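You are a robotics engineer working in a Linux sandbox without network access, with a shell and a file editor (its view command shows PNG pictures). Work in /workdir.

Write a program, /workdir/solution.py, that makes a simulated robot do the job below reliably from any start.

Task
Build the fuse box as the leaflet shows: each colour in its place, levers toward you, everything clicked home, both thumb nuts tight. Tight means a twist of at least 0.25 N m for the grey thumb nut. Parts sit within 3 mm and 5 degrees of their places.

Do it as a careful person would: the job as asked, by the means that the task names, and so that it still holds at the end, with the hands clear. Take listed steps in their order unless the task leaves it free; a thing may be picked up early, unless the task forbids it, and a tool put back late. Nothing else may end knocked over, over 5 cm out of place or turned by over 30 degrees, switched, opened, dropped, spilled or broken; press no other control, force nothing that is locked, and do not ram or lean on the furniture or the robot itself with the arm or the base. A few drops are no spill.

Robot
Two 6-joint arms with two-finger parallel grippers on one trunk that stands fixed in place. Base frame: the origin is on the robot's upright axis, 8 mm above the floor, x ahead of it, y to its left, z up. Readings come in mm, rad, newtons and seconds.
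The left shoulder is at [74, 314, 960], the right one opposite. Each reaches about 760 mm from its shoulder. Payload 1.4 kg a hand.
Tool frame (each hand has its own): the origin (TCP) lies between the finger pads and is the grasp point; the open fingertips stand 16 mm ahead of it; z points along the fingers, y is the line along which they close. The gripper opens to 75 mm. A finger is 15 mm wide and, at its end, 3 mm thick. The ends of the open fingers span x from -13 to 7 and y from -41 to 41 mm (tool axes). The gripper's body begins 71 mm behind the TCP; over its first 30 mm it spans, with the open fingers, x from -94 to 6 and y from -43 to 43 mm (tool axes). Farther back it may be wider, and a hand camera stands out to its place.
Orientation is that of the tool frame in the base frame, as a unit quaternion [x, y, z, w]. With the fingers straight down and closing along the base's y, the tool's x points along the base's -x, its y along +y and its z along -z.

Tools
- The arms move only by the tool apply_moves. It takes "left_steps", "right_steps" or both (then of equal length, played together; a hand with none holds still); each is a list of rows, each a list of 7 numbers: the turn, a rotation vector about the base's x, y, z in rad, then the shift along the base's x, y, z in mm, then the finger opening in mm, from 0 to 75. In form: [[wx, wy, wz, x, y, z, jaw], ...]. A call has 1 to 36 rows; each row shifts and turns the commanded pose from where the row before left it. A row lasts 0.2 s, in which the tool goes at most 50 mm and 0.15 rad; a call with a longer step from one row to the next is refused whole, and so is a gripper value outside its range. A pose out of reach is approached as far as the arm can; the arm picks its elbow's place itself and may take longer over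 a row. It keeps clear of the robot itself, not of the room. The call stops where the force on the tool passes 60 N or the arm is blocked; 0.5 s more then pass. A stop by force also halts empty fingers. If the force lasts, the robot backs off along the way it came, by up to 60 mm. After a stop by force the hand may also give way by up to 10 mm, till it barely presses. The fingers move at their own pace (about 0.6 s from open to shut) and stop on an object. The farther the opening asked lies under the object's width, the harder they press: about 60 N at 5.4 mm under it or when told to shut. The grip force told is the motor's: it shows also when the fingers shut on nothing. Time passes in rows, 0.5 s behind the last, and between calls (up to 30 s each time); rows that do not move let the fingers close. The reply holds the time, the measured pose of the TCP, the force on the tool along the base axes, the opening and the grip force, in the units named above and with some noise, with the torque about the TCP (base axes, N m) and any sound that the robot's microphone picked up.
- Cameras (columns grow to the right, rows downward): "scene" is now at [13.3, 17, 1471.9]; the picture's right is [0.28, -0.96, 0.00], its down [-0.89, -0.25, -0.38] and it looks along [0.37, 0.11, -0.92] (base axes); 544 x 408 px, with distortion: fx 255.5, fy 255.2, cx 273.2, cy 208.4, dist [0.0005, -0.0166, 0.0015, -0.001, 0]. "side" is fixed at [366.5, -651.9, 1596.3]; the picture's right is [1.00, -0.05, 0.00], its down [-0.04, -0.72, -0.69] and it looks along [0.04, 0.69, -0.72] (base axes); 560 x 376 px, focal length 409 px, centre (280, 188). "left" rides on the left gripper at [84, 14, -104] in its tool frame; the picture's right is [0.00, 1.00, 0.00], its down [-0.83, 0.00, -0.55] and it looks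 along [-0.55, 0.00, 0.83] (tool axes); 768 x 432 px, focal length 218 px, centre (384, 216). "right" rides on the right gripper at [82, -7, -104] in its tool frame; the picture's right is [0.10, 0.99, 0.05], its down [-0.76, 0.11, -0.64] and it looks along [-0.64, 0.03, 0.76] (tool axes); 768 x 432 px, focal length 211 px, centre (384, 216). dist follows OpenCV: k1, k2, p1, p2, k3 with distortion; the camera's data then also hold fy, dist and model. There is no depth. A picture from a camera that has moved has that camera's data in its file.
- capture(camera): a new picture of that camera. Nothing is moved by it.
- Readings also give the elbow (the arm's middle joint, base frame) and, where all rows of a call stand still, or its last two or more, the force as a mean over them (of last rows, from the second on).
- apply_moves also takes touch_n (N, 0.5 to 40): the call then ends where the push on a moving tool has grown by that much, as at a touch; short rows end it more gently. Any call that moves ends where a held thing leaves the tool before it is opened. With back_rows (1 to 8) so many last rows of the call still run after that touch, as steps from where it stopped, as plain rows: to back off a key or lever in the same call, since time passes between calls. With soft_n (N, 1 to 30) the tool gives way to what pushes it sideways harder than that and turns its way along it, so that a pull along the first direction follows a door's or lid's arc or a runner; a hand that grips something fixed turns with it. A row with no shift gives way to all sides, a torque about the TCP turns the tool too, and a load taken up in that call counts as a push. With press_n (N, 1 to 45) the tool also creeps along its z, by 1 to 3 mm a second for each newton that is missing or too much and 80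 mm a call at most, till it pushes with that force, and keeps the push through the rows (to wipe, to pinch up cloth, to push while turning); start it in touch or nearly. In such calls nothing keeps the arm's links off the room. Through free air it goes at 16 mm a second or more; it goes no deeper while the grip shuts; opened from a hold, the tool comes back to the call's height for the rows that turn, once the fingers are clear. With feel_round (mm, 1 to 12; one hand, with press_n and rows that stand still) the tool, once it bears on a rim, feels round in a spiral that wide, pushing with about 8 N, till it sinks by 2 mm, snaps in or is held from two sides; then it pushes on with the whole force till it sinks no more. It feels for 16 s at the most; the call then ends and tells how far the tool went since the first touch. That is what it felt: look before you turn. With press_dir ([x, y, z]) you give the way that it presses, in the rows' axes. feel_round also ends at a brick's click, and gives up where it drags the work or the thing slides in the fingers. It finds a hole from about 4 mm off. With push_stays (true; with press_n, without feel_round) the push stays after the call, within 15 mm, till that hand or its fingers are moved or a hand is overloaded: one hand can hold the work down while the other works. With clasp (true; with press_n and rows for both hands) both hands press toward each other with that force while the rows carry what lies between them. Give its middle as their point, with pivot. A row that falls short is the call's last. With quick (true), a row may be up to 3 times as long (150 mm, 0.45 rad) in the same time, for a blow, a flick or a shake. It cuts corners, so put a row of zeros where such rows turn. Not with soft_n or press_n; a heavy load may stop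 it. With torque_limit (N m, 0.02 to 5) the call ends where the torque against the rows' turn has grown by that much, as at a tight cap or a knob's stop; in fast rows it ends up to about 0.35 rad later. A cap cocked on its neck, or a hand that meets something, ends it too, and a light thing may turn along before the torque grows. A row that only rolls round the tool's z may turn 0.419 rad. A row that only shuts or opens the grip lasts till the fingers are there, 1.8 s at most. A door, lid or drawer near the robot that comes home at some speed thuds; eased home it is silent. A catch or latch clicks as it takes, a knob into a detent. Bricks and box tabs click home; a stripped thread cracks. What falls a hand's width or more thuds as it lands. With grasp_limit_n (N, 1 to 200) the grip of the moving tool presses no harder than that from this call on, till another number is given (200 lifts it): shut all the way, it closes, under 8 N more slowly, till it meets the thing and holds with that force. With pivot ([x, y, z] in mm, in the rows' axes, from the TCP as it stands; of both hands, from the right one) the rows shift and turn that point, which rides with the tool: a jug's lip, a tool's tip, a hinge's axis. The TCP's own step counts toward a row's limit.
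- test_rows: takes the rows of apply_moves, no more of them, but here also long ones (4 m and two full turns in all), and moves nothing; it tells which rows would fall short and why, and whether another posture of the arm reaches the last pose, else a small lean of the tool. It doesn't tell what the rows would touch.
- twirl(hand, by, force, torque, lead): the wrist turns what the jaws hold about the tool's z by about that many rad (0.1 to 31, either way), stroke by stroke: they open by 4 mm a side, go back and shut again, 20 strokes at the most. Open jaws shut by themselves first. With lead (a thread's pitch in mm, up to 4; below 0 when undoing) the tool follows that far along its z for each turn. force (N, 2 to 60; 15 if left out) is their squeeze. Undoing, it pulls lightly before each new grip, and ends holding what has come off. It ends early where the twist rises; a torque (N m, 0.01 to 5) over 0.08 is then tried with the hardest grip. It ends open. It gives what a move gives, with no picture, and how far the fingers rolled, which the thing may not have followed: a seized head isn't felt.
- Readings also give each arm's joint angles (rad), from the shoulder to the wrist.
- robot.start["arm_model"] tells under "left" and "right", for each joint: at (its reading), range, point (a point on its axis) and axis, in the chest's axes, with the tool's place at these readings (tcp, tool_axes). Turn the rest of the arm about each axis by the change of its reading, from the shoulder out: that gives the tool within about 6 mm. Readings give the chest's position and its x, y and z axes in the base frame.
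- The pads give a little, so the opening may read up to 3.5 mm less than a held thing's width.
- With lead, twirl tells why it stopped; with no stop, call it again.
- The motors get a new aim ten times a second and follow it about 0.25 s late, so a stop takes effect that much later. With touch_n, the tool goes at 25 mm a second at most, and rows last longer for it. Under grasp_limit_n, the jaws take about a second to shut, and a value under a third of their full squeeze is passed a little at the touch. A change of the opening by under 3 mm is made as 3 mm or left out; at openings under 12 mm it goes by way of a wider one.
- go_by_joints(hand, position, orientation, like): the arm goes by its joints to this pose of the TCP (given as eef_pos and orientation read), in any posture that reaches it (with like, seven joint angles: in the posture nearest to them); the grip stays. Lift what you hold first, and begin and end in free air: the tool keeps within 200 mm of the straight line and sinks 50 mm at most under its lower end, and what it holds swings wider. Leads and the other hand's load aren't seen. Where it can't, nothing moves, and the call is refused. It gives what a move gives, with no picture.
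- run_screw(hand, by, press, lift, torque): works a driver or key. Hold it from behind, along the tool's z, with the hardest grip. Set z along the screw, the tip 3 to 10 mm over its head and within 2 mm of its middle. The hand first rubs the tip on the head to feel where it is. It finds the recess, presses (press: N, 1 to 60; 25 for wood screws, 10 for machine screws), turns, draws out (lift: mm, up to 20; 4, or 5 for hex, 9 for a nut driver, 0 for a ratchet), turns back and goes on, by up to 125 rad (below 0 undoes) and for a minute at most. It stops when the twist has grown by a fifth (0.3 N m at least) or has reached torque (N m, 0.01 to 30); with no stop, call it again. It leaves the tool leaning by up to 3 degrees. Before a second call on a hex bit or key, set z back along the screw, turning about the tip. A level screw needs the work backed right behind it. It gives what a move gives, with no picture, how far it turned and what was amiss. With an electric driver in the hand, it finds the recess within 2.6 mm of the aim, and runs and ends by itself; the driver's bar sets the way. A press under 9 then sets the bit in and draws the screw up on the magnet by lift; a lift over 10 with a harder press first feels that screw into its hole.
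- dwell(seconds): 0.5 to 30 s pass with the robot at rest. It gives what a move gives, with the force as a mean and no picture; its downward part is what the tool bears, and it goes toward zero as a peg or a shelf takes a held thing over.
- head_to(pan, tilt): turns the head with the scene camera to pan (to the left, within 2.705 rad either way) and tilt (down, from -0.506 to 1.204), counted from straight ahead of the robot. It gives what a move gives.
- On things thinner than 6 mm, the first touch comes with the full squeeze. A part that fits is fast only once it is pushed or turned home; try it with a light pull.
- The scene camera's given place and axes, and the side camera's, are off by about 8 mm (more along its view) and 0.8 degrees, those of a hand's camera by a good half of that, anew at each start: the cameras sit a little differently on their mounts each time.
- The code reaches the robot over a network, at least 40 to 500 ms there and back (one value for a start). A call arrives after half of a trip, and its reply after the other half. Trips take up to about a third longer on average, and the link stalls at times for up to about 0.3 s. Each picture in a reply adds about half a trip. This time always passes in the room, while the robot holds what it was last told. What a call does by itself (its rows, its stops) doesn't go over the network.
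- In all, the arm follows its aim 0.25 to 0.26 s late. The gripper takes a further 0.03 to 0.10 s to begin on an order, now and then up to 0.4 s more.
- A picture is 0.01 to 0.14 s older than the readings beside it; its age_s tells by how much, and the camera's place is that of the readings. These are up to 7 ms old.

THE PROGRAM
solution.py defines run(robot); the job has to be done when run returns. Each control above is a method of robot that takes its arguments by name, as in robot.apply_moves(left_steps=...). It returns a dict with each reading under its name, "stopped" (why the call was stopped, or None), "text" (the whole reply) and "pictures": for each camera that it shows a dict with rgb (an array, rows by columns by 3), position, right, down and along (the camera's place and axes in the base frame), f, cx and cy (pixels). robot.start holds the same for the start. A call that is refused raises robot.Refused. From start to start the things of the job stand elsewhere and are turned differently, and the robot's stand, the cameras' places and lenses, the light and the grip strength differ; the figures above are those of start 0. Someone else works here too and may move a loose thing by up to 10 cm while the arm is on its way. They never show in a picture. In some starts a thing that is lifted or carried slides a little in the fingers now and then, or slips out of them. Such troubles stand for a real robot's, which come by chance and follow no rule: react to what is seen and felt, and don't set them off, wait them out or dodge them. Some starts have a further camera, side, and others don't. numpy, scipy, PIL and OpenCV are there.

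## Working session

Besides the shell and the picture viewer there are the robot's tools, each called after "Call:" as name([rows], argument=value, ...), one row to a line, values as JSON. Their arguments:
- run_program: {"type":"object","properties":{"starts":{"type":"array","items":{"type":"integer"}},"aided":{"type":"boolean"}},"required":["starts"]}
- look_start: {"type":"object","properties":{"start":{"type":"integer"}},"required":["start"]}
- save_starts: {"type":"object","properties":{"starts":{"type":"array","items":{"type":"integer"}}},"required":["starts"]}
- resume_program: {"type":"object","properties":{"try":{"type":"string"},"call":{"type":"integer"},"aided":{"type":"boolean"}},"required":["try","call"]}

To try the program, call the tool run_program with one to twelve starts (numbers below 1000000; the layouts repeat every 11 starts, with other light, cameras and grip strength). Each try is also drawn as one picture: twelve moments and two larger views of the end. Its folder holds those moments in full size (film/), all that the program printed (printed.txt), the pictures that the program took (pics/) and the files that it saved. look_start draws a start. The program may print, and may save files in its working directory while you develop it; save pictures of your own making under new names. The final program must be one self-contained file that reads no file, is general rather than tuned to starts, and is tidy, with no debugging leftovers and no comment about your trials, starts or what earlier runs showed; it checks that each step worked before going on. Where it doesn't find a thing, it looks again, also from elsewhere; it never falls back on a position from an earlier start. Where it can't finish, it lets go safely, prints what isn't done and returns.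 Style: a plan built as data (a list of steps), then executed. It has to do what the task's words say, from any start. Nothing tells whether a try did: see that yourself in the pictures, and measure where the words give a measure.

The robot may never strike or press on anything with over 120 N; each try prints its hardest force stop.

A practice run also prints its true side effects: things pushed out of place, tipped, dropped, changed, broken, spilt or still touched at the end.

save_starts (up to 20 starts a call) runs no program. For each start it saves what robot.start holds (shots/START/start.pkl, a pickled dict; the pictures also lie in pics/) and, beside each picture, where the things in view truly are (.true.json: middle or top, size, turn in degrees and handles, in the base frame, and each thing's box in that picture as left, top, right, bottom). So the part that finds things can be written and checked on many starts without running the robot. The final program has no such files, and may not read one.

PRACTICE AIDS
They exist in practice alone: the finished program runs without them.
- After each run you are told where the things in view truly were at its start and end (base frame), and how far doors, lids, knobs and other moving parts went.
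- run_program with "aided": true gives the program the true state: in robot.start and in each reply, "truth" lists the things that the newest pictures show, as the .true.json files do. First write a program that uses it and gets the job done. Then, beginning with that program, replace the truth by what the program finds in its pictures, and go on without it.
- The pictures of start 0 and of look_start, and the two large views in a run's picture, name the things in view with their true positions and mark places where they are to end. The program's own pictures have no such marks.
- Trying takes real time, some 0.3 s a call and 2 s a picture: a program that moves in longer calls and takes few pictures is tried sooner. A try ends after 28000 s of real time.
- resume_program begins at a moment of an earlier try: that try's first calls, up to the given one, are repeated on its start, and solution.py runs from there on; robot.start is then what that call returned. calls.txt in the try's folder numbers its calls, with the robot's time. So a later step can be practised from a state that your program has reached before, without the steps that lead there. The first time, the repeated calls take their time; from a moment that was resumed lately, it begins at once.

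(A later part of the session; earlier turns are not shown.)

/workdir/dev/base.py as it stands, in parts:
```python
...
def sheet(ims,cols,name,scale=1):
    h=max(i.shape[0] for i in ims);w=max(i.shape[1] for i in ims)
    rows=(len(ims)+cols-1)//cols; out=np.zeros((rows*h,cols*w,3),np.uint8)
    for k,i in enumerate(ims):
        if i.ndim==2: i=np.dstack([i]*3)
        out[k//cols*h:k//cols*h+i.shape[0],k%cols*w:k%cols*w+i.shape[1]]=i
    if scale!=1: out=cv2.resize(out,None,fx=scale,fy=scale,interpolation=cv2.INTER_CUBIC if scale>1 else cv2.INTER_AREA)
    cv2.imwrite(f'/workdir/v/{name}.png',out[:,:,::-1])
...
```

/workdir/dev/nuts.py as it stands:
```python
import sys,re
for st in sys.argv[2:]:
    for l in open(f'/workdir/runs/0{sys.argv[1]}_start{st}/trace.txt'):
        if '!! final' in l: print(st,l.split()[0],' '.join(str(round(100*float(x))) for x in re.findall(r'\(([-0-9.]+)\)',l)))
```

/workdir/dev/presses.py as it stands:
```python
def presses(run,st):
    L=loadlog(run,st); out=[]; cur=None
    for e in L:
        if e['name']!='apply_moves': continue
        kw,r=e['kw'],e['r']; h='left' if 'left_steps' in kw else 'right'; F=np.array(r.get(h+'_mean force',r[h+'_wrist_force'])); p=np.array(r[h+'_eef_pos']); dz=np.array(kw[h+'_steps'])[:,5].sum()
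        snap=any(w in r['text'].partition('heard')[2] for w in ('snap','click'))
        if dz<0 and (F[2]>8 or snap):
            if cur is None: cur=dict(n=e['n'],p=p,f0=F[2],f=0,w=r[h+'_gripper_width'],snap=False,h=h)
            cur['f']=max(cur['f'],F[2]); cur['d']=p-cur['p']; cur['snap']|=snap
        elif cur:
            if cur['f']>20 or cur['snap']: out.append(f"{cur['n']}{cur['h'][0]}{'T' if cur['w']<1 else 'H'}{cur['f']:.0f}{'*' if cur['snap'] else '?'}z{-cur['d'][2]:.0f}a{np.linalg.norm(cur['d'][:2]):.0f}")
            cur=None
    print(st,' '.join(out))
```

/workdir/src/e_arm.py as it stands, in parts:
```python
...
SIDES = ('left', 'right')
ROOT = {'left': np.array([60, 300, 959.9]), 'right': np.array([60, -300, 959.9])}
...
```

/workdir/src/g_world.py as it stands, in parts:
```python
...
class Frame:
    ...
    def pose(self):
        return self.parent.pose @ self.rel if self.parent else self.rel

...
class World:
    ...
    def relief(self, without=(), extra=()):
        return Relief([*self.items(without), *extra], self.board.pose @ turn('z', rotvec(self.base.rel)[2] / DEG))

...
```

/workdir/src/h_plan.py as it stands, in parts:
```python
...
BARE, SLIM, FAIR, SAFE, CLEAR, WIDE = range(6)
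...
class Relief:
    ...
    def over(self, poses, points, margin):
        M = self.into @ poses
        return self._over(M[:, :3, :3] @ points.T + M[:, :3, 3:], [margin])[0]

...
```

```bash
cd /workdir && cat src/i_move.py; tail -n +151 dev/lib.py; cat dev/tr.sh; python3 dev/nuts.py 28 56 55 59 60 65
```

```text
# --------------------------------------------------------------------------------------------
# Moving and looking
# --------------------------------------------------------------------------------------------

TOUCH = 5.5     # N; an upward force over this is more than the joints' friction
DETOURS = [(0, 0), (60, 0), (0, 60), (60, 60), (120, 0), (0, 120), (120, 60)]   # toward the arm's root, away from the other hand


class Setback(Exception):
    """An action did not work out; the step looks again and tries anew."""


def between(A, B, mm, degrees=6.0):
    """Poses on the straight way from A to B, at most so far apart."""
    distance, angle = apart(A, B)
    count = int(max(distance / mm, angle / degrees)) + 1
    return [nudge(A, gap(A, B) * (k + 1) / count) for k in range(count)]


def swing(side, a, b, mm=42.0, degrees=7.8):
    """Poses on the way from one set of joint angles to another, at most so far apart."""
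    poses = linkage(side, np.linspace(a, b, 21))[0]
    distance, angle = np.max([apart(A, B) for A, B in zip(poses, poses[1:])], axis=0) * 20
    return list(linkage(side, np.linspace(a, b, int(max(distance / mm, angle / degrees)) + 2)[1:])[0])


class Crew:
    """The robot's two hands at work in the world."""

    def __init__(self, robot):
        self.robot, self.world = robot, World(robot.start)
        self.hands = list(self.world.hands.values())
        self.clicked = False        # whether the part in work has been heard to click home, and not to pop out since

    def other(self, hand):
        return self.hands[hand is self.hands[0]]

    def play(self, hand, aims, rest=1, slack=14, **options):
        """Leads the hand through these aims, which are poses as the arm reads them."""
        aims = [hand.aim, *aims]
        aims += aims[-1:] * rest
        rows = [[*np.roll(gap(A, B), 3).tolist(), float(hand.jaw)] for A, B in zip(aims, aims[1:])]
        for first in range(0, len(rows), 36):
            hand.aim = aims[min(first + 36, len(rows))]
            self.send(hand, rows[first:first + 36], **options)
            loaded = braced(hand.side, hand.reached, hand.force[2] * UP, PAD_MIDDLE)
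            if apart(hand.reached, hand.aim)[0] > slack + max(2.5 * abs(hand.force[2]), 1.3 * apart(hand.reached, loaded)[0]):
                self.send(hand, [[0] * 6 + rows[-1][6:]] * 3)
                hand.aim = loaded if hand.force[2] > TOUCH else hand.reached
                raise Setback(f'the {hand.side} arm fell short')
        if np.linalg.norm(hand.force) < TOUCH:      # the robot's own sum of all rows drifts
            hand.aim = nudge(hand.aim, 0.15 * gap(hand.aim, hand.reached))

    def send(self, hand, rows, **options):
        reply = self.robot.apply_moves(**{hand.side + '_steps': rows}, **options)
        for sound in re.findall('snap|click|pop', reply['text'].partition('heard')[2]):
            self.clicked = sound != 'pop'
        for each in self.hands:
            each.read(reply)
            if reply['stopped']:
                each.aim = each.reached
        if reply['stopped']:
            raise Setback(reply['stopped'].partition(';')[0])

    def open(self, hand, width, **options):
        hand.jaw = min(width, 75.0)
        try:
            self.play(hand, [], rest=2, **options)
        except Setback:     # the jolt of the fingers can end a call
            self.play(hand, [], rest=2, **options)

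    def aim_for(self, hand, T):
        """The aim that brings the tool truly to a pose, or as near to it as the arm reaches."""
        for _ in range(60):
            q, margin = hand.reach(T)
            if margin > 1:
                return linkage(hand.side, q)[0]
            if (q > LOWEST + 0.01).all() and (q < HIGHEST - 0.01).all():
                T = shift(-3 * unit((apply(T, WRIST) - ROOT[hand.side]) * [1, 1, 0])) @ T
            else:
                q = np.clip(q, LOWEST + 0.03, HIGHEST - 0.03)
                T = nudge(T, gap(T, hand.arm.place(q) @ hand.rel) * [0, 0, 0, 0.3, 0.3, 0.3])
        raise Setback('a pose is out of reach')

    def aimed_pose(self, hand):
        """Where the tool would truly be if it were at its aim."""
        return hand.arm.place(joints(hand.side, hand.aim)[0]) @ hand.rel

    def straight(self, hand, A, B, pace):
        aims = [self.aim_for(hand, T) for T in [A] + between(A, B, pace)]
        return [T for a, b in zip(aims, aims[1:]) for T in between(a, b, 40)]

    def line(self, hand, T, pace=20.0, **options):
        return self.play(hand, self.straight(hand, self.aimed_pose(hand), T, pace), **options)

    def step(self, hand, vector, pace=20.0, **options):
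        return self.line(hand, shift(vector) @ self.aimed_pose(hand), pace, **options)

    def settle(self, hand, T, tolerance, points=None, tries=8):
        """Corrects the aim till the points (tool frame) are where this pose has them.  Returns their miss."""
        points = np.array([[0, -15, TIP], [0, 15, TIP]]) if points is None else points
        lags = []
        for attempt in range(tries + 1):
            miss = np.linalg.norm((apply(T, points) - apply(hand.pose, points)) * [1, 1, 0.5], axis=1).max()
            lags.append(np.linalg.norm(gap(hand.pose, self.aimed_pose(hand))[:2]))
            held_up = hand.force[2] > TOUCH or lags[-1] > lags[0] + 3.5
            if miss < tolerance * (1 + 0.05 * attempt) or attempt == tries or held_up:
                return miss
            self.line(hand, nudge(self.aimed_pose(hand), gap(hand.pose, T) * (0.9 if miss > 2 else 0.65)))

    def room_between(self, hand, poses, sunk=0.0):
        """For each pose of a hand, about its distance from the other arm, even if that sinks so far.

        The robot keeps its arms apart as it reads them, so that counts as well as where they truly are."""
        other = self.other(hand)
        true = [poses, np.array([other.pose, raised(other.pose, -sunk)])]
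        read = [linkage(each.side, each.reach(T)[0])[0] for each, T in zip((hand, other), true)]
        return np.min([least_gap(arm_balls(hand.side, A), arm_balls(other.side, B)) for A, B in (true, read)], axis=(0, 2))

    def free(self, hand, poses, relief):
        """Whether the hand, with what it holds, is well clear of everything at each pose."""
        poses, part = np.array(poses), self.world.held_by(hand)
        widths = [hand.width] if part else np.linspace(0, max(hand.jaw, hand.width), 3)
        clear = np.isfinite(sum(relief.cost(poses, width, CLEAR) for width in widths))
        if part:
            clear &= relief.over(poses @ part.rel, skin(part.shape.solids, 12), CLEAR).min(1) > 0
        return clear

    def clear_above(self, hand, T, relief):
        """The lowest pose over T at which the hand is well clear."""
        poses = [raised(T, height) for height in range(0, 200, 4)]
        return poses[np.argmax(np.r_[self.free(hand, poses, relief)[:-1], True])]

    def way_to(self, hand, T, relief, sunk=0.0):
        """Aims that take the hand to a pose that is well clear, over what is in the way and round the other arm."""
        start = self.aimed_pose(hand)
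        lifted = self.clear_above(hand, start, relief)
        rooms = self.room_between(hand, np.array([lifted, T]), sunk)
        enough = min(rooms[0] - 3, max(rooms[1] - 3, -5), 14 + sunk / 2)

        def detour(end, room, inward, aside, level):
            wrist = apply(end, WRIST)
            ways = unit(np.array([ROOT[hand.side] - wrist, wrist - apply(self.other(hand).pose, WRIST)]) * [1, 1, 0])
            return shift([inward, aside] @ ways * (room < 200) + max(level - end[2, 3], 0) * UP) @ end

        for sideways, extra in itertools.product(DETOURS, (-np.inf, 0, 25, 50, 80, 120, 170)):
            with suppress(Setback):
                level = max(lifted[2, 3], T[2, 3]) + extra
                A, B = (detour(end, room, *sideways, level) for end, room in zip((lifted, T), rooms))
                up = self.straight(hand, start, lifted, 25) + self.straight(hand, lifted, A, 25)
                a, b = (joints(hand.side, aim)[0] for aim in (up[-1], self.aim_for(hand, B)))
                way = swing(hand.side, a + hand.arm.bends(a), b + hand.arm.bends(b), 10, 4)
                way = np.array(between(lifted, A, 10) + way + between(B, T, 10)[:-1])
                if self.room_between(hand, way, sunk).min() > enough:
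                    free = self.free(hand, raised(way, 2), relief)
                    if free[min(np.argmax(free), 4):].all():
                        return up + swing(hand.side, a, b) + self.straight(hand, B, T, 25)

    def travel(self, hand, T, relief):
        aims = self.way_to(hand, T, relief)
        if not aims:
            raise Setback(f'there is no free way for the {hand.side} hand')
        self.play(hand, aims)

    def park(self, hand):
        T = facing(hand.side, [240, 520 * np.sign(ROOT[hand.side][1]), 970])
        if apart(hand.aim, T)[0] > 60:
            self.travel(hand, T, self.world.relief())

    def photo(self, hand):
        view = View(self.robot.capture(camera=hand.side)['pictures'][hand.side])
        view.develop(hand.gain, hand.palette)
        return view

    def look(self, hand, *things):
        """Takes a picture and corrects the estimates by it.  The things named may have slid."""
        view = self.photo(hand)
        self.world.enter(hand, view)
        self.world.take_bearings(hand, view)
        for thing in things:
            self.world.catch_up(view, thing)
        self.world.observe(hand, view)
        return view

    def search_for(self, part, view):
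        view.own = [item for item in view.own if item[0] is not part.shape]
        return Search([view], self.world, [part])

    def examine(self, hand, part):
        """Looks at a part from near by, to make sure of where and which way round it is."""
        view = self.look(hand, part)
        search = self.search_for(part, view)
        if part.shown >= 25:
            if not isinstance(part.parent, Hand) and (part.support < 0.12 or search.has_moved(part)):
                self.world.lose(part)
                raise Setback(f'the {part.kind} is not where it was')
            if not self.make_out(search, part):
                raise Setback(f'the {part.kind} is not as it seemed')
        return view

    def make_out(self, search, part):
        """Adds what the views tell about how a part lies.  Tells whether the estimate stands."""
        poses, odds = search.rivals(part)
        part.doubts = np.maximum(part.doubts + odds, -1)
        if part.doubts.max() > 0.02:
            T, part.doubts = poses[part.doubts.argmax()], np.array([-min(part.doubts.max(), 0.15)])
        elif (T := search.out_of_step(part)) is None:
            return True
        self.world.put(part, T, part.parent, spread(1.0, 40 / part.shape.radius))
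        return False

    def vantage(self, hand, target, distance, relief, toward=UP, unlike=()):
        """A tool pose whose camera sees the target from about this distance and direction, and its cost."""
        turns = np.array([turn('x', side) @ turn('y', -pitch) @ turn('z', roll) for side in (-50, -25, 0, 25, 50)
                          for pitch in range(-15, 61, 15) for roll in range(-105, 106, 30)])
        rays = unit(np.array([[0, -0.3, 1], [-0.5, -0.25, 1], [0.5, -0.25, 1]]))
        factors = np.repeat([1, 1.25, 1.55, 1.9], len(rays))
        aims = apply(hand.camera.rel, np.tile(rays, (4, 1)) * distance * factors[:, None])
        poses = (facing(hand.side, target) @ turns[:, None] @ np.array([shift(-aim) for aim in aims])).reshape(-1, 4, 4)
        sight = (poses @ hand.camera.rel)[:, :3, 3] - target
        cost = 3 * np.tile(factors, len(turns)) - 4 * unit(sight) @ unit(toward) + reach_cost(hand, poses) * 2
        cost += 0.15 * abs(hand.reach(poses)[0] - hand.arm.q).max(1)
        for view in unlike:
            cost += 2.5 * np.exp(-(np.linalg.norm(unit(sight) - unit(view.pose[:3, 3] - target), axis=1) / 0.5) ** 2)
        some = np.argsort(cost)[:min(600, np.isfinite(cost).sum())]
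        line = target + unit(sight[some])[:, None] * np.arange(25, 150, 8)[:, None]
        cost[some] += 4 * (relief.over(np.eye(4)[None], line.reshape(-1, 3), BARE).reshape(len(some), -1).min(1) < 0)
        for centre, radius in zip(apply(self.other(hand).pose, BALLS[2:, :3]), BALLS[2:, 3]):
            cost[some] += 2 * (np.linalg.norm(line - centre, axis=2).min(1) < 0.8 * radius)
        return poses[some], cost[some]

    def look_at(self, hand, target, distance, blind=False, **wishes):
        """Brings the camera before a target.  `blind`: keeps over the height that any part may have."""
        self.go_before(hand, target, distance, blind, **wishes)
        return self.look(hand)

    def go_before(self, hand, target, distance, blind=False, **wishes):
        world = self.world
        poses, cost = self.vantage(hand, target, distance, world.relief(), **wishes)
        extra = [(Shape([block(600, 330, (0, blind), 'unknown')]), world.board.pose)] if blind else []
        extra += [(part.shape, part.pose) for part in [world.held_by(self.other(hand))] if part]
        relief = world.relief(extra=extra)
        if not world.held_by(hand):
            hand.jaw = 15.0
        room = self.room_between(hand, poses, 25)
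        cost += relief.cost(poses, 15, WIDE) + np.where(room > 32, 40 / np.maximum(room, 32), np.inf)
        for k in np.argsort(cost)[:min(40, np.isfinite(cost).sum()):8]:
            aims = self.way_to(hand, poses[k], relief, 25)
            if aims:
                return self.play(hand, aims)
        raise Setback('there is no place to look from')

    def find_kit(self):
        """Finds the box roughly with the head's camera."""
        world = self.world
        for pan in (None, 0, -0.4, 0.4):
            if pan is not None:
                self.robot.head_to(pan=pan, tilt=1.1)
            view = View(self.robot.capture(camera='scene')['pictures']['scene'])
            likeness, T = find_base(view, world.kit_shapes(), shift(480, 0, 748) @ turn('z', -90), 360, range(-40, 41, 4))
            if likeness > 0.45:
                world.put(world.board, T, None, spread(0, 0))
                world.put(world.base, T, world.board, spread(0, 0))
                return world.doubt()
        raise Setback('the box is not in sight')

    def tour(self, hand):
        """The spots that a hand looks at in a survey, with distances and directions."""
        k = -np.sign(ROOT[hand.side][1])
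        spots = [(0, 0, 330, 0.3, -0.6), (0, 0, 280, 0.9, 0), (0, 0, 280, -0.3, -0.6), (70, 190, 250, 0, 0),
                 (230, 130, 260, -0.3, -0.1), (380, 130, 260, 0.5, -0.2), (400, -30, 260, 0.4, -0.2),
                 (300, -40, 250, 0, -0.7), (200, -70, 250, -0.2, 0)]
        board = self.world.board.pose
        return [(apply(board, [k * x, y, 10]), distance, board[:3, :3] @ [k * a, b, 1]) for x, y, distance, a, b in spots]

    def survey(self):
        """Learns the arms' errors, the kit's size and colours, and where the parts lie."""
        world, taken = self.world, []
        for hand in self.hands:
            home = facing(hand.side, [240, 520 * np.sign(ROOT[hand.side][1]), 970])
            self.play(hand, swing(hand.side, joints(hand.side, hand.aim)[0], joints(hand.side, home)[0]))
        self.find_kit()
        for hand in self.hands:
            for number, (target, distance, toward) in enumerate(self.tour(hand)):
                self.go_before(hand, target, distance, 95 if number else 130, toward=toward)
                view = self.photo(hand)
                world.enter(hand, view)
                if number == 0 or number < 3 and not world.base.seen:
                    world.assume(hand, world.base, find_base(view, world.kit_shapes(), world.base.pose, 90, range(-9, 10, 3))[1])
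                world.observe(hand, view)
                taken.append((hand, hand.width, view))
            self.park(hand)
            hand.gain, hand.palette = learn_colours([view for each, _, view in taken if each is hand], world.items())
        world.doubt()
        for hand, width, view in taken:
            parked = hand.arm.q
            view.develop(hand.gain, hand.palette)
            hand.open_to(width)
            world.enter(hand, view)
            world.observe(hand, view)
            hand.arm.read(parked)
        world.fix_scale()
        search = Search([view for *_, view in taken], world)
        search.explain(world.items()[:-1])
        T, support = search.settle(Shape(leaflet_model(208, 'white')), world.scenery()[-1][1], (12, 12, 8, 5, 3))
        if support > 0.15:
            world.leaflet_rel = inv(world.board.pose) @ T
        self.spot(search, world.parts)

    def spot(self, search, parts):
        """Finds these parts in the search's views.  Devices that lie on their side are told apart last."""
        world = self.world
        for lying in (False, True):
            for part in parts:
                kind = KINDS[part.kind]
                if part.rel is not None:
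                    continue
                search.explain(world.items())
                rests = kind.rests[:1] if part.kind in ROW and not lying else kind.rests
                T = search.find(part, rests, kind.paints + ('white',) * (lying and part.kind in ROW), 0.35 if lying else 0.45)
                if T is not None:
                    world.put(part, T, world.board, spread(1.0, 40 / part.shape.radius))
                    part.doubts = np.array([kind.unlikeliness(T) - kind.unlikeliness(T @ A) for A in kind.look_alikes])
                    self.make_out(search, part)
        assert t.kind==k; t.rel=inv(t.parent.pose)@T if t.parent else T; t.shown,t.support=n,u
    v.own=W.moving_items()
    return h,v
def relook(run,st,a,b,F=None,out=None):
    """replays the captures after checkpoint a"""
    F=F or ck(run,st,a); W=F.world
    class R:
        def capture(s,camera): return dict(pictures={camera:decode(s.e['r']['pictures'][camera])})
    F.robot=R()
    for e in loadlog(run,st):
        if not a<e['n']<=b: continue
        if e['name']!='capture':
            for h in F.hands: h.read(e['r'])
        else:
            F.robot.e=e; h=W.hands[e['kw']['camera']]; t=time.time(); F.look(h)
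            print(e['n'],h.side[0],'board %d %.2f->%.2f base %.2f->%.2f'%(W.board.shown,e['things'][0][3],W.board.support,e['things'][1][3],W.base.support),'short %.1f'%h.arm.errors[12],h.rel[:3,3].round(1),'%.1fs'%(time.time()-t),out(F) if out else '')
    return F
def scene(run,st,n,L=None):
    """crew and view as after capture n"""
    L=L or loadlog(run,st); e=cap(L,n); ns=sorted(int(os.path.basename(f)[2:6]) for f in glob.glob(rundir(run,st)+'/ck*')); ns=[k for k in ns if k<e['n']]
    F=ck(run,st,ns[-1]); W=F.world
    if [t.kind for t in W.known()]!=[t[0] for t in e['things']]: return None
    for t,(k,T,_,_,h) in zip(W.known(),e['things']):
        if h: t.parent=W.hands[h]
        elif isinstance(t.parent,Hand): t.parent=W.base if abs(apply(inv(W.base.pose),T[:3,3])[:2]/[125,85]).max()<1 else W.board
    return (F,*restore(F,e))
#!/bin/sh
# tr.sh RUN STARTS... : only troubles, with the line before
r=$1; shift
for s in "$@"; do echo "== $s"; grep -v -e "^   off" -e '!! nut \[' -e '!! final' /workdir/runs/0${r}_start$s/trace.txt | grep -B1 -E '!!|##|missing \[.+\]' --no-group-separator | sed -E 's/ c[0-9.]+//; s/\.0([],])/\1/g; s/!! [a-z ]*: (the )?/!! /' | cut -c1-${W:-110} | awk '!s[$0]++' | head -${N:-40}; done
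56 [1279] 36 48 45 45 40 59
56 [1451] 35 50 55 82
55 [1272] 28 30 32 40 35 36 41 38 41 45 44 53
55 [1417] 16 20 27 30 28 32 40 47 50 59
59 [1350] 16 18 24 29 20 29 33 30 24 26 33 39 35 37 40 38 38 42 41 41 36 45 39 45 45 48 50
59 [1573] 24 23 22 34 21 35 30 32 38 40 53 42 44 44
60 [1327] 2 -2 39 15 26 28 39 40 39 51 53
60 [1512] 26 32 33 33 35 33 41 43 44 41 43 47 47 46
65 [1148] 31 18 14 13 17 50 25 33 26 34 30 35 42 47 42 49 47
65 [1348] 7 30 28 23 41 32 35 25 28 35 36 42 41 44 44 48 45
```

```bash
cd /workdir && grep -v -e '\] !! nut \[' -e '\] !! final' runs/028_start58/trace.txt | cut -c1-170 | sed -n '1,60p'; ls runs/028_start58 | grep ck | tr '\n' ' ' | cut -c1-2500
```

```text
missing [] scale 0.971
[42] grommet pick c3.5 r at[0,0,14] yy z[0.5,0.0,-0.9] sk0 lean29
[56] grommet fit c0.0
   off [0.3,-0.1,1.4] [0.2,-0.0,-0.2] sup 0.46 base [-0.3,1.2,0.1] [-0.1,0.0,-0.2]
[78] grommet pick c4.1 r at[0,0,10] yy z[-0.5,0.0,-0.9] sk0 lean30
[89] grommet fit c0.0
   off [1.4,-0.3,1.6] [0.0,-0.4,0.1] sup 0.56 base [-0.1,0.9,0.1] [-0.1,0.0,-0.2]
[120] earth bar pick c21.0 r at[-39,-3,7] yz z[0.3,1.0,0.0] sk0 lean15
[132] earth bar hand_over c0.0 l at[14,0,10] yy z[0.5,0.0,-0.9] sk0.0 lean59
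[153] earth bar fit c2.9
   off [0.1,0.1,0.9] [-1.3,-0.5,0.4] sup 0.30 base [0.2,1.1,0.2] [-0.2,0.0,-0.2]
[202] switch drag c22.6 l from[-401.0,168.0,14.0] by[-60.0,-0.0,0.0] at[18.0,-4.0,24.0] lean41
[214] !! switch: the switch is not where it was
[222] !! switch: no way to bring it is found
[230] !! switch: no way to bring it is found
[238] !! switch: no way to bring it is found
[246] !! switch: no way to bring it is found
[254] !! switch: no way to bring it is found
[262] !! switch: no way to bring it is found
[270] !! switch: no way to bring it is found
[278] !! switch: no way to bring it is found
## failed switch 278
[278] red pick c2.7 l at[0,0,51] yx z[0.0,0.5,-0.9] sk0 lean30
[291] red fit c0.0
   off [0.1,1.3,0.5] [0.7,0.2,0.2] sup 0.38 base [0.3,1.4,0.2] [-0.2,-0.0,-0.1]
[327] blue pick c2.9 r at[8,0,52] yy z[-0.5,0.0,-0.9] sk0 lean30
[339] blue fit c0.0
   off [-0.3,0.1,0.4] [-0.0,-0.2,-0.5] sup 0.43 base [1.1,2.6,0.2] [-0.2,-0.0,0.1]
[376] yellow pick c10.0 l at[0,0,52] yy z[0.0,0.0,-1.0] sk0 lean1
[388] yellow lay c0.0 [310.0,0.0]
[399] yellow pick c2.7 r at[8,0,52] yy z[-0.5,0.0,-0.9] sk0 lean30
[411] yellow fit c0.0
   off [-0.2,-0.1,0.3] [-0.0,-0.4,-0.4] sup 0.46 base [1.0,3.4,0.2] [-0.2,-0.1,0.3]
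[453] blue pick c9.8 l at[0,0,52] yy z[0.0,0.0,-1.0] sk0 lean0
[468] blue lay c0.0 [310.0,0.0]
[479] blue pick c2.5 r at[7,0,55] yy z[-0.3,0.0,-1.0] sk0 lean15
[492] blue fit c0.0
   off [0.1,-0.5,0.1] [-0.3,-0.3,-0.2] sup 0.39 base [0.9,3.6,0.2] [-0.3,-0.1,0.4]
[526] red pick c10.3 l at[0,0,51] yx z[0.0,-0.5,-0.9] sk0 lean30
[539] red lay c0.0 [310.0,0.0]
[550] red pick c2.3 r at[6,0,52] yy z[-0.3,0.0,-1.0] sk0 lean14
[563] red fit c0.0
   off [-0.3,0.1,-0.0] [-0.0,0.2,-0.4] sup 0.52 base [0.9,3.6,0.2] [-0.3,-0.0,0.4]
[595] yellow pick c9.6 l at[0,0,52] yy z[0.3,0.0,-1.0] sk0 lean15
[609] yellow lay c0.0 [310.0,0.0]
[619] yellow pick c2.3 r at[6,0,52] yy z[-0.3,0.0,-1.0] sk0 lean15
[633] yellow fit c0.0
   off [0.1,0.3,-0.1] [0.0,-0.2,-0.0] sup 0.51 base [0.4,3.8,0.2] [-0.3,-0.0,0.5]
[668] blue pick c9.4 l at[0,0,52] yy z[-0.3,0.0,-1.0] sk0 lean15
[680] blue lay c0.0 [310.0,0.0]
[691] blue pick c2.2 r at[6,0,52] yy z[-0.3,0.0,-1.0] sk0 lean15
[703] blue fit c0.0
   off [-0.1,-0.0,-0.7] [0.2,0.4,-0.1] sup 0.58 base [-0.1,4.3,0.2] [-0.3,-0.0,0.7]
[739] green pick c11.0 l at[-1,0,52] yy z[0.7,0.0,-0.7] sk0 lean45
[750] green lay c0.0 [310.0,-220.0]
[764] green pick c2.0 r at[6,0,52] yy z[-0.3,0.0,-1.0] sk0 lean14
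[776] green fit c0.0
   off [-0.1,0.3,-0.1] [0.1,0.2,0.2] sup 0.61 base [-0.5,3.9,0.2] [-0.3,-0.0,0.5]
[813] orange pick c10.1 l at[0,0,51] yx z[0.0,-0.5,-0.9] sk0 lean30
[827] orange lay c0.0 [310.0,0.0]
ck0041_pick.bin ck0041_survey.bin ck0055_fit.bin ck0077_pick.bin ck0088_fit.bin ck0119_pick.bin ck0131_hand_over.bin ck0152_fit.bin ck0191_push_home.bin ck0201_drag.bin ck0277_pick.bin ck0290_fit.bin ck0326_pick.bin ck0338_fit.bin ck0375_pick.bin ck0387_lay.bin ck0398_pick.bin ck0410_fit.bin ck0452_pick.bin ck0467_lay.bin ck0478_pick.bin ck0491_fit.bin ck0525_pick.bin ck0538_lay.bin ck0549_pick.bin ck0562_fit.bin ck0594_pick.bin ck0608_lay.bin ck0618_pick.bin ck0632_fit.bin ck0667_pick.bin ck0679_lay.bin ck0690_pick.bin ck0702_fit.bin ck0738_pick.bin ck0749_lay.bin ck0763_pick.bin ck0775_fit.bin ck0812_pick.bin ck0826_lay.bin ck0837_pick.bin ck0849_fit.bin ck0883_pick.bin ck0897_fit.bin ck0939_pick.bin ck0954_lay.bin ck0965_drag.bin ck0975_drag.bin ck0979_drag.bin ck0989_drag.bin ck1000_drag.bin ck1010_pick.bin ck1023_hand_over.bin ck1032_pick.bin ck1043_hand_over.bin ck1062_fit.bin ck1085_pick.bin ck1096_lay.bin ck1107_pick.bin ck1119_fit.bin ck1153_pick.bin ck1166_fit.bin ck1208_push_home.bin ck1219_pick.bin ck1231_fit.bin ck1255_tighten.bin 
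```

```bash
cd /workdir && ./q "
L=loadlog(28,58)
calls(L,200,216,'circuit')
names=set(t['name'] for e in L for t in e['r'].get('truth',[])); print(names)
for nm in names:
    if 'switch' in nm or 'RCD' in nm: moves(L,nm)
at(L,caps(L,200,216),[740,275,750],r=90,size=330,cols=4,model=True)
"; grep -v -e '\] !! nut \[' -e '\] !! final' runs/028_start58/trace.txt | cut -c1-170 | sed -n '61,160p'
```

```text
200 r 3 [0.0, 0.0, 25.1]  -> [450.4, -94.2, 808.8] F [1, 1, -2] w 0.0 
201 cap r  base 0.51
202 r 27 [-226.9, -431.1, 161.6]  -> [224.4, -526.9, 972.1] F [2, -3, 1] w 0.0 
203 l 2 [0.0, 0.0, 0.0]  -> [270.3, 526.9, 973.1] F [1, 2, 0] w 0.0 
204 l 19 [448.2, -259.9, -141.5]  -> [718.2, 268.4, 832.1] F [-2, 0, 1] w 0.0 
205 cap l  base 0.00
206 l 3 [1.4, 0.7, -14.6]  -> [719.3, 268.4, 817.6] F [-4, -1, 1] w 0.0 
207 cap l  base 0.00
208 l 2 [0.9, 0.3, -1.5]  -> [721.4, 268.0, 817.0] F [-6, 0, 1] w 0.0 
209 l 2 [-0.4, 0.6, -1.1]  -> [720.9, 269.1, 815.6] F [-5, 1, 2] w 0.0 
210 l 16 [-2.6, 69.1, -25.5]  -> [727.5, 335.4, 803.4] F [-7, -2, 5] w 0.0 
211 l 9 [14.0, -8.5, 24.1]  -> [731.5, 329.9, 810.9] F [4, 1, -1] w 0.0 
212 l 4 [-0.2, -0.0, 16.1]  -> [731.5, 330.2, 827.0] F [1, 0, -2] w 0.0 
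213 cap l  base 0.00
214 l 8 [18.8, 5.0, 78.1]  -> [750.2, 335.7, 907.5] F [-2, 0, 1] w 15.0 
215 cap l  base 0.00
216 l 30 [-58.0, 47.7, 14.3]  -> [691.8, 383.1, 921.7] F [1, 0, 0] w 15.0 
{'two amp breaker', 'fuse box cover', 'cable grommet', 'twenty amp breaker', 'sixteen amp breaker', 'residual current switch', 'brown comb busbar', 'blue comb busbar', 'green earth bar', 'night rate contactor', 'ten amp breaker'}
3 [740.0, 267.0, 760.0] 111.0 90 [743.0, 776.0]
213 [745.0, 292.0, 757.0] 80.0 91 [734.0, 779.0]
[838] orange pick c2.0 r at[6,0,52] yy z[-0.3,0.0,-1.0] sk0 lean14
[850] orange fit c0.0
   off [0.2,0.2,-0.9] [0.2,-0.0,0.1] sup 0.50 base [-1.0,4.3,0.2] [-0.3,-0.0,0.6]
[884] brown busbar pick c8.5 r at[-68,0,12] yy z[0.5,0.0,-0.9] sk-13 lean30
[898] brown busbar fit c0.0
   off [-0.7,-1.1,0.6] [-0.1,-0.1,-0.2] sup 0.42 base [-1.7,4.5,0.2] [-0.3,0.0,0.8]
[940] nut pick c5.3 l at[0,0,11] yy z[0.7,0.0,-0.7] sk0 lean48
[955] nut lay c3.5 [348.0,218.0]
[966] nut drag c29.6 l from[-239.0,189.0,5.0] by[-0.0,-60.0,0.0] at[2.0,5.0,18.0] lean45
[976] !! blue busbar: the nut is not where it was
[976] blue busbar drag c20.5 r from[18.0,156.0,-0.0] by[-120.0,-0.0,0.0] at[-22.0,5.0,5.0] lean40
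[980] !! blue busbar: the blue busbar is not as it seemed
[980] blue busbar drag c19.7 r from[-11.0,150.0,-1.0] by[-110.0,-0.0,0.0] at[12.0,5.0,5.0] lean36
[990] blue busbar drag c18.2 l from[-122.0,158.0,-0.0] by[-120.0,-0.0,0.0] at[-63.0,5.0,3.0] lean36
[1001] blue busbar drag c16.3 l from[-244.0,161.0,0.0] by[-0.0,-160.0,0.0] at[-5.0,5.0,1.0] lean40
[1011] blue busbar pick c23.5 l at[-68,4,2] yz z[-0.0,-1.0,0.0] sk0 lean0
[1024] blue busbar hand_over c0.0 r at[45,0,9] yy z[0.0,0.0,-1.0] sk0.0 lean66
[1025] !! blue busbar: stopped in row 8 (left hand): the held thing left the tool
[1025] !! blue busbar: the blue busbar has slipped out
[1033] blue busbar pick c22.8 l at[51,0,2] yz z[0.0,1.0,0.0] sk0 lean10
[1044] blue busbar hand_over c0.0 r at[-45,0,7] yy z[0.0,0.0,-1.0] sk0.0 lean55
[1063] blue busbar fit c4.4
   off [0.6,0.1,0.4] [0.1,-0.1,0.1] sup 0.37 base [-1.6,4.6,0.2] [-0.3,-0.0,0.6]
[1086] cover pick c16.6 r at[111,-28,51] yx z[0.0,-0.5,-0.9] sk0 lean30
[1097] cover lay c0.0 [310.0,0.0]
[1108] cover pick c5.5 r at[111,-12,49] yx z[0.0,-0.0,-1.0] sk0 lean0
[1120] cover fit c0.0
   off [-0.7,-0.4,-0.1] [0.3,0.1,-0.1] sup 0.63 base [-2.9,1.2,0.2] [-0.3,-0.0,-0.7]
[1154] strip pick c2.4 r at[0,0,9] yy z[0.0,0.0,-1.0] sk0 lean0
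[1167] strip fit c0.0
   off [0.2,-0.2,-0.0] [-0.5,-0.1,0.1] sup 0.53 base [-2.9,0.9,0.3] [-0.3,-0.0,-0.8]
[1220] nut pick c3.2 l at[0,0,11] yy z[-0.6,0.0,-0.8] sk0 lean36
[1232] nut fit c0.0
   off [-0.1,-0.4,5.6] [-1.5,0.1,0.2] sup 0.46 base [-2.8,1.1,0.2] [-0.3,-0.1,-0.7]
[1417] !! nut: no way to bring it is found
[1425] !! nut: no way to bring it is found
[1433] !! nut: no way to bring it is found
[1441] !! nut: no way to bring it is found
[1449] !! nut: no way to bring it is found
[1457] !! nut: no way to bring it is found
[1465] !! nut: no way to bring it is found
[1473] !! nut: no way to bring it is found
[1481] !! nut: no way to bring it is found
## failed nut 1481
## calls 1484 cpu 345
```

View /workdir/v/a.png

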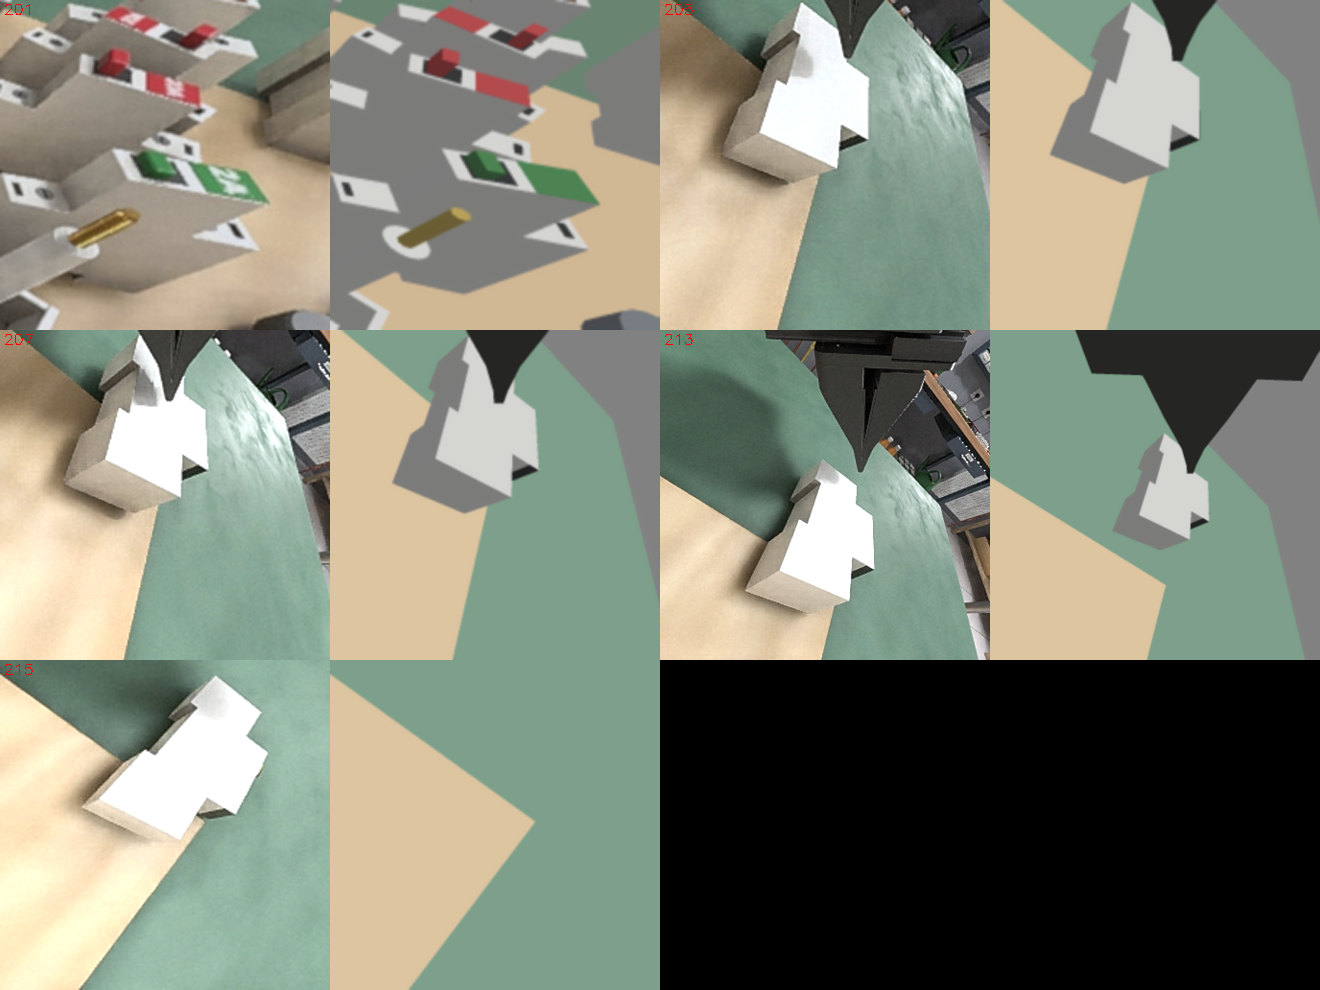

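```bash
cd /workdir && cat src/g_world.py | sed -n '95,330p'; ls runs/028_start58/ runs/028_start58/film | grep -v -e ^ck -e ^log | head -30
```

```text
        self.side, self.arm, self.width = side, self.parent, None
        self.mount = inv(reading_pose(start, side)) @ View(start['pictures'][side]).told
        self.camera = Frame(world.claim(), self, self.mount)
        self.fingers = Thing(world.claim(), 'fingers', None)
        self.fingers.parent, self.fingers.rel = self, np.eye(4)
        self.gain, self.palette = np.ones(3, np.float32), np.array(list(PAINTS.values()), np.float32)
        self.read(start)
        self.looked_from, self.aim, self.jaw = self.arm.q, self.reached, 75.0

    def read(self, reading):
        self.reached = reading_pose(reading, self.side)
        self.arm.read(joints(self.side, self.reached)[0])
        self.open_to(reading[self.side + '_gripper_width'])
        self.force = np.array(reading.get(self.side + '_mean force', reading[self.side + '_wrist_force']))
        self.torque = np.array(reading[self.side + '_ft_torque'])

    def open_to(self, width):
        if self.width is None or abs(width - self.width) > 0.05:
            self.width = width
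            self.fingers.shape, self.palm = Shape(fingers_model(width, range(3))), Shape(palm_model(width))

    def reach(self, T):
        """The joint readings that put the tool truly at these poses, and the margin of reach."""
        arm, q = self.arm, self.arm.q
        if T.ndim > 2:
            return joints(self.side, arm.shortfall(-0.8) @ T, arm.bends(STRETCHED))
        for _ in range(4):
            q, margin = joints(self.side, arm.shortfall(-arm.stretch(q)) @ T @ inv(self.rel), arm.bends(q))
        return q, margin

    def items(self):
        return [(self.fingers.shape, self.pose), (self.palm, self.pose)]


def reading_pose(reading, side):
    return pose(Rotation.from_quat(reading[side + '_orientation']).as_matrix(), reading[side + '_eef_pos'])


class World:
    def __init__(self, start):
        self.scale, self.cov, self.claimed = 1.0, np.zeros((STATES, STATES)), 1
        self.hands = {side: Hand(self, side, start) for side in SIDES}
        self.chance = np.random.default_rng(0)
        self.table, self.trunk = Shape(table_model()), Shape(trunk_model())
        self.leaflet, self.leaflet_rel = Shape(leaflet_model(230, 'unknown')), shift(-45, 238, TABLE_Z)
        self.things = [Thing(self.claim(), name, Shape(kind.solids))
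                       for name, kind in KINDS.items() for _ in range(kind.count)]
        self.board, self.base, *self.parts = self.things

    def claim(self, count=6):
        self.claimed += count
        return slice(self.claimed - count, self.claimed)

    def doubt(self):
        """Keeps the estimates of the arms, the board and the base, but trusts them no more than at first."""
        deviations = np.zeros(STATES)
        deviations[0] = 0.03
        for hand in self.hands.values():
            deviations[hand.arm.slot] = *np.radians([2, 1, 1, 2.5, 2, 2.5, 0, 0.04, 0.08, 0.1, 0.3, 0]), 5
            deviations[hand.camera.slot] = spread(3.5, 0.5)
        deviations[self.board.slot] = spread(20, 3) * [1, 1, 0.6, 0, 0, 1]
        deviations[self.base.slot] = spread(1.5, 1, 0.05)
        self.cov = np.diag(deviations ** 2)

    def known(self):
        return [thing for thing in self.things if thing.rel is not None]

    def kit_shapes(self):
        return [self.base.shape, self.board.shape, self.table]

    def scenery(self):
        return [(self.trunk, np.eye(4)), (self.table, self.board.pose), (self.leaflet, self.board.pose @ self.leaflet_rel)]

    def held_by(self, hand):
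        return next((part for part in self.known() if part.parent is hand), None)

    def items(self, without=()):
        """What stands and lies about, as shapes with poses."""
        resting = [thing for thing in self.known() if thing not in without and not isinstance(thing.parent, Hand)]
        return [(thing.shape, thing.pose) for thing in resting] + self.scenery()

    def moving_items(self):
        held = [part for part in self.known() if isinstance(part.parent, Hand)]
        return [(part.shape, part.pose) for part in held] + [item for hand in self.hands.values() for item in hand.items()]

    def relief(self, without=(), extra=()):
        return Relief([*self.items(without), *extra], self.board.pose @ turn('z', rotvec(self.base.rel)[2] / DEG))

    def ground(self, points):
        """The height of the board or table under points, and whether they are over the open table."""
        x, y, _ = apply(inv(self.board.pose), points).T / self.scale
        on_board = (abs(x) < BOARD_X) & (y > BOARD_Y[0]) & (y < BOARD_Y[1])
        level = self.board.pose[2, 3] + np.where(on_board, BOARD_Z * self.scale, TABLE_Z)
        return level, (x > -620) & (x < 560) & (points[..., 0] > 200) & (y < np.where(abs(x + 45) < 245, 255, 330))

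    def put(self, thing, T, parent, deviations, about=None):
        """Gives a thing a new pose and carrier."""
        thing.parent, thing.rel = parent, inv(parent.pose) @ T if parent else T
        self.cov[thing.slot] = self.cov[:, thing.slot] = 0
        self.loosen(thing, deviations, about)

    def lose(self, thing):
        thing.last_place = thing.centre
        thing.parent = thing.rel = None
        self.cov[thing.slot] = self.cov[:, thing.slot] = 0

    def loosen(self, frame, deviations, about=None):
        """Allows for a motion along and about the axes of `about` (by default upright, at its centre)."""
        A = screws(inv(frame.pose) @ (shift(frame.centre) if about is None else about)) * deviations
        self.cov[frame.slot, frame.slot] += A @ A.T

    def fade(self, frame, usual, keep, play, about=None):
        """Keeps only a share of what is known of how a frame stands off its usual pose, within its play."""
        frame.rel = nudge(usual, keep * gap(usual, frame.rel))
        self.cov[frame.slot] *= keep
        self.cov[:, frame.slot] *= keep
        self.loosen(frame, play * np.sqrt(1 - keep ** 2), about)

    def relative_motion(self, frame, other):
        return screws(inv(frame.pose)) @ (frame.motion() - other.motion())

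    def correct(self, change):
        for hand in self.hands.values():
            for frame in (hand.arm, hand, hand.camera):
                frame.correct(change)
        for thing in self.things:
            thing.correct(change)
        if change[0]:
            self.scale *= 1 + change[0]
            for thing in self.things:
                thing.shape = Shape(KINDS[thing.kind].solids, self.scale)

    def fix_scale(self):
        self.cov -= np.outer(self.cov[0], self.cov[0]) / self.cov[0, 0]
        self.cov[0] = self.cov[:, 0] = 0

    def enter(self, hand, view):
        """Puts the hand where it took the view.  What is unexplained of its pose fades as it moves."""
        hand.arm.read(joints(hand.side, view.told @ inv(hand.mount))[0])
        for each in self.hands.values():
            keep = 0.95 * np.exp(-np.linalg.norm(each.arm.q - each.looked_from) / 0.6)
            self.fade(each, np.eye(4), keep, spread(0.6, 0.2), each.pose @ shift(WRIST))
            each.looked_from = each.arm.q
        view.pose = hand.camera.pose

    def assume(self, hand, thing, T):
        """Shifts the estimates so that the hand's camera has the thing about where T appears now."""
        J = self.relative_motion(thing, hand.camera)
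        S = J @ self.cov @ J.T + np.diag(spread(3, 3, 5) ** 2)
        self.correct(self.cov @ J.T @ np.linalg.solve(S, gap(np.eye(4), inv(thing.pose) @ T)))

    def take_bearings(self, hand, view):
        """Corrects a hand by the board alone, if it is much farther off than was to be expected."""
        edges = Edges(Drawing(view, self.items() + self.moving_items()), 0, 3)
        if len(edges.points) > 100 and edges.trust.max(1).mean() < 0.2:
            self.loosen(hand, spread(3, 0.6), hand.pose @ shift(WRIST))
            self.observe(hand, view, self.things[1:])

    def catch_up(self, view, thing):
        """Follows a thing that has slid with all that it carries, on what bears it or between the fingers."""
        group = [each for each in self.known() if thing in (each, each.parent)]
        others = [item for item in self.items(group) + self.moving_items() if item[0] is not thing.shape]
        shape = Shape([(*apply(inv(thing.pose) @ each.pose, np.array(rings)), paint)
                       for each in group for *rings, paint in each.shape.solids])
        if isinstance(thing.parent, Hand):
            slide = min(10, 0.25 * thing.shape.radius)
            about, steps = thing.parent.pose @ shift(PAD_MIDDLE), np.array([slide, 0, slide, 0, 25 * DEG, 0])
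        else:
            about, steps = shift(thing.centre), np.array([16, 16, 0, 0, 0, 14 / thing.shape.radius])

        def edges(T, reach):
            item = shape, T
            return Edges(Drawing(view, [item] + others, view.window([item], 8)), 0, reach)

        def fitted(T, rounds):
            for size, reach in rounds:
                found = edges(T, reach)
                if len(found.points) < 20:
                    return T, 0.0, 0
                T = T @ twist(found.likeliest(T, (screws(inv(T) @ about) * steps * size)[:, steps > 0]))
            A, found = screws(inv(T) @ about) * spread(1.2, 1.2), edges(T, 3)
            return T, adjust([[found]], [T], np.zeros(6), A @ A.T)[2][0], len(found.points)

        near, stayed, before = fitted(thing.pose, [(0.12, 4)])
        far, slid, after = fitted(thing.pose, [(1, 28), (0.3, 10)])
        better = slid > max(1.15 * stayed + 0.02, 0.22) and slid * after > 1.1 * stayed * before + (shape.radius / 25) ** 2
        if better and max(apart(near, far)) > 1.5:
            thing.rel = inv(thing.parent.pose) @ far
            self.loosen(thing, steps * 0.15, about)

    def observe(self, hand, view, ignored=()):
        """Fits everything that the view shows to its edges, and corrects the estimates by that."""
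        moved, things = np.zeros(STATES), [hand.fingers] + self.known()
        others = [(hand.palm, hand.pose)] + self.scenery()
        others += [item for other in self.hands.values() if other is not hand for item in other.items()]
        for limit in (12, 10, 8, 6, 4, 3):
            view.pose, others[0] = hand.camera.pose, (hand.palm, hand.pose)
            drawing = Drawing(view, [(thing.shape, thing.pose) for thing in things] + others)
            sights = {thing: self._sight(hand, thing, drawing, i, limit) for i, thing in enumerate(things)}
            used = [thing for thing in things if thing.shown >= 12 and thing not in ignored]
            while used:
                J = np.vstack([sights[thing][0] for thing in used])
                S = J @ self.cov @ J.T + np.diag(np.tile(spread(0.2, 0.15) ** 2, len(used)))
                x, information, support = adjust([[sights[t][1]] for t in used], [t.pose for t in used], -J @ moved, S)
                for thing, share in zip(used, support):
                    thing.support = share
                if all(thing.seen for thing in used) or abs(x).max() > 8:
                    break
                used = [thing for thing in used if thing.seen]
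            if not used:
                self.correct(-moved)
                break
            change = self.cov @ J.T @ np.linalg.solve(S, x + J @ moved) - moved
            self.correct(change)
            moved += change
            if abs(x.reshape(-1, 6) * [1, 1, 1, 50, 50, 50]).max() < 1.2:
                break
        if used:
            gain = J.T @ information @ np.linalg.solve(np.eye(len(S)) + S @ information, J)
            self.cov -= self.cov @ (gain + gain.T) / 2 @ self.cov
        view.pose, view.own = hand.camera.pose, self.moving_items()

    def _sight(self, hand, thing, drawing, index, limit):
        """How the states move a thing in the picture, and its edges, sought as far off as it may be."""
        J = self.relative_motion(thing, hand.camera)
        eye = apply(inv(thing.pose), drawing.view.pose[:3, 3])
        if thing is not hand.fingers:
            J[:3, 0] = eye
        variance = np.diag(J @ self.cov @ J.T)
        doubt = np.sqrt(variance[:3].max() + variance[3:].max() * min(thing.shape.radius, 150) ** 2)
        edges = Edges(drawing, index, int(np.clip(2 + 2.5 * doubt * drawing.view.f / np.linalg.norm(eye), 3, limit)))
        thing.shown, thing.support = len(edges.points), 0.0
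        return J, edges
runs/028_start58/:
calls.txt
film
film.png
pics
printed.txt
solution.py
trace.txt

runs/028_start58/film:
00_0s.png
01_65s.png
02_187s.png
03_298s.png
04_468s.png
05_733s.png
06_1117s.png
07_1380s.png
08_1701s.png
09_2112s.png
10_2882s.png
11_3281s.png
```

```bash
cd /workdir && cat > dev/plan_map.py <<'EOF'
def topmap(F,name='a',extra=(),win=(150,850,-520,620),s=1.1,marks=()):
    """the relief from above, robot at the bottom"""
    W=F.world; x0,x1,y0,y1=win
    X,Y=np.meshgrid(np.arange(x1,x0,-1/s),np.arange(y1,y0,-1/s),indexing='ij')
    R=W.relief(extra=list(extra)); P=np.stack([X,Y,0*X+W.board.pose[2,3]],-1).reshape(-1,3)
    H=-R.over(np.eye(4)[None],P,BARE)[0].reshape(X.shape)
    im=cv2.applyColorMap(np.clip((np.sign(H+12)*abs(H+12)**.6)*17,0,255).astype(np.uint8),cv2.COLORMAP_TURBO)[:,:,::-1].copy()
    px=lambda p:(int((y1-p[1])*s),int((x1-p[0])*s))
    for p in W.parts:
        if p.rel is not None: cv2.putText(im,p.kind[:9],px(p.centre),0,.4,(255,255,255),1)
    for sd in SIDES:
        for r in (600,700): cv2.circle(im,px(ROOT[sd]),int(r*s),(200,200,200),1)
    for m in marks: cv2.circle(im,px(m),3,(255,0,255),-1)
    sheet([im],1,name)
EOF
echo "exec(open('/workdir/dev/plan_map.py').read())" >> dev/lib.py
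./q "
F=ck(28,58,201); W=F.world; topmap(F)
p=[p for p in W.parts if p.kind=='switch'][0]; print(fmt(inv(W.board.pose)@p.pose), p.centre, W.ground(p.centre), apply(inv(W.board.pose),p.centre)); print(fmt(inv(W.board.pose)@flat_pose(W,p)))
"
```

```text
[-394.7, 133.5, 14.2] [-61.7, -73.6, -61.5] [718.165 303.966 758.792] (np.float64(741.7841180309072), np.True_) [-400.836  167.594   14.288]
[-394.7, 133.5, 13.8] [-61.7, -73.8, -61.7]
```

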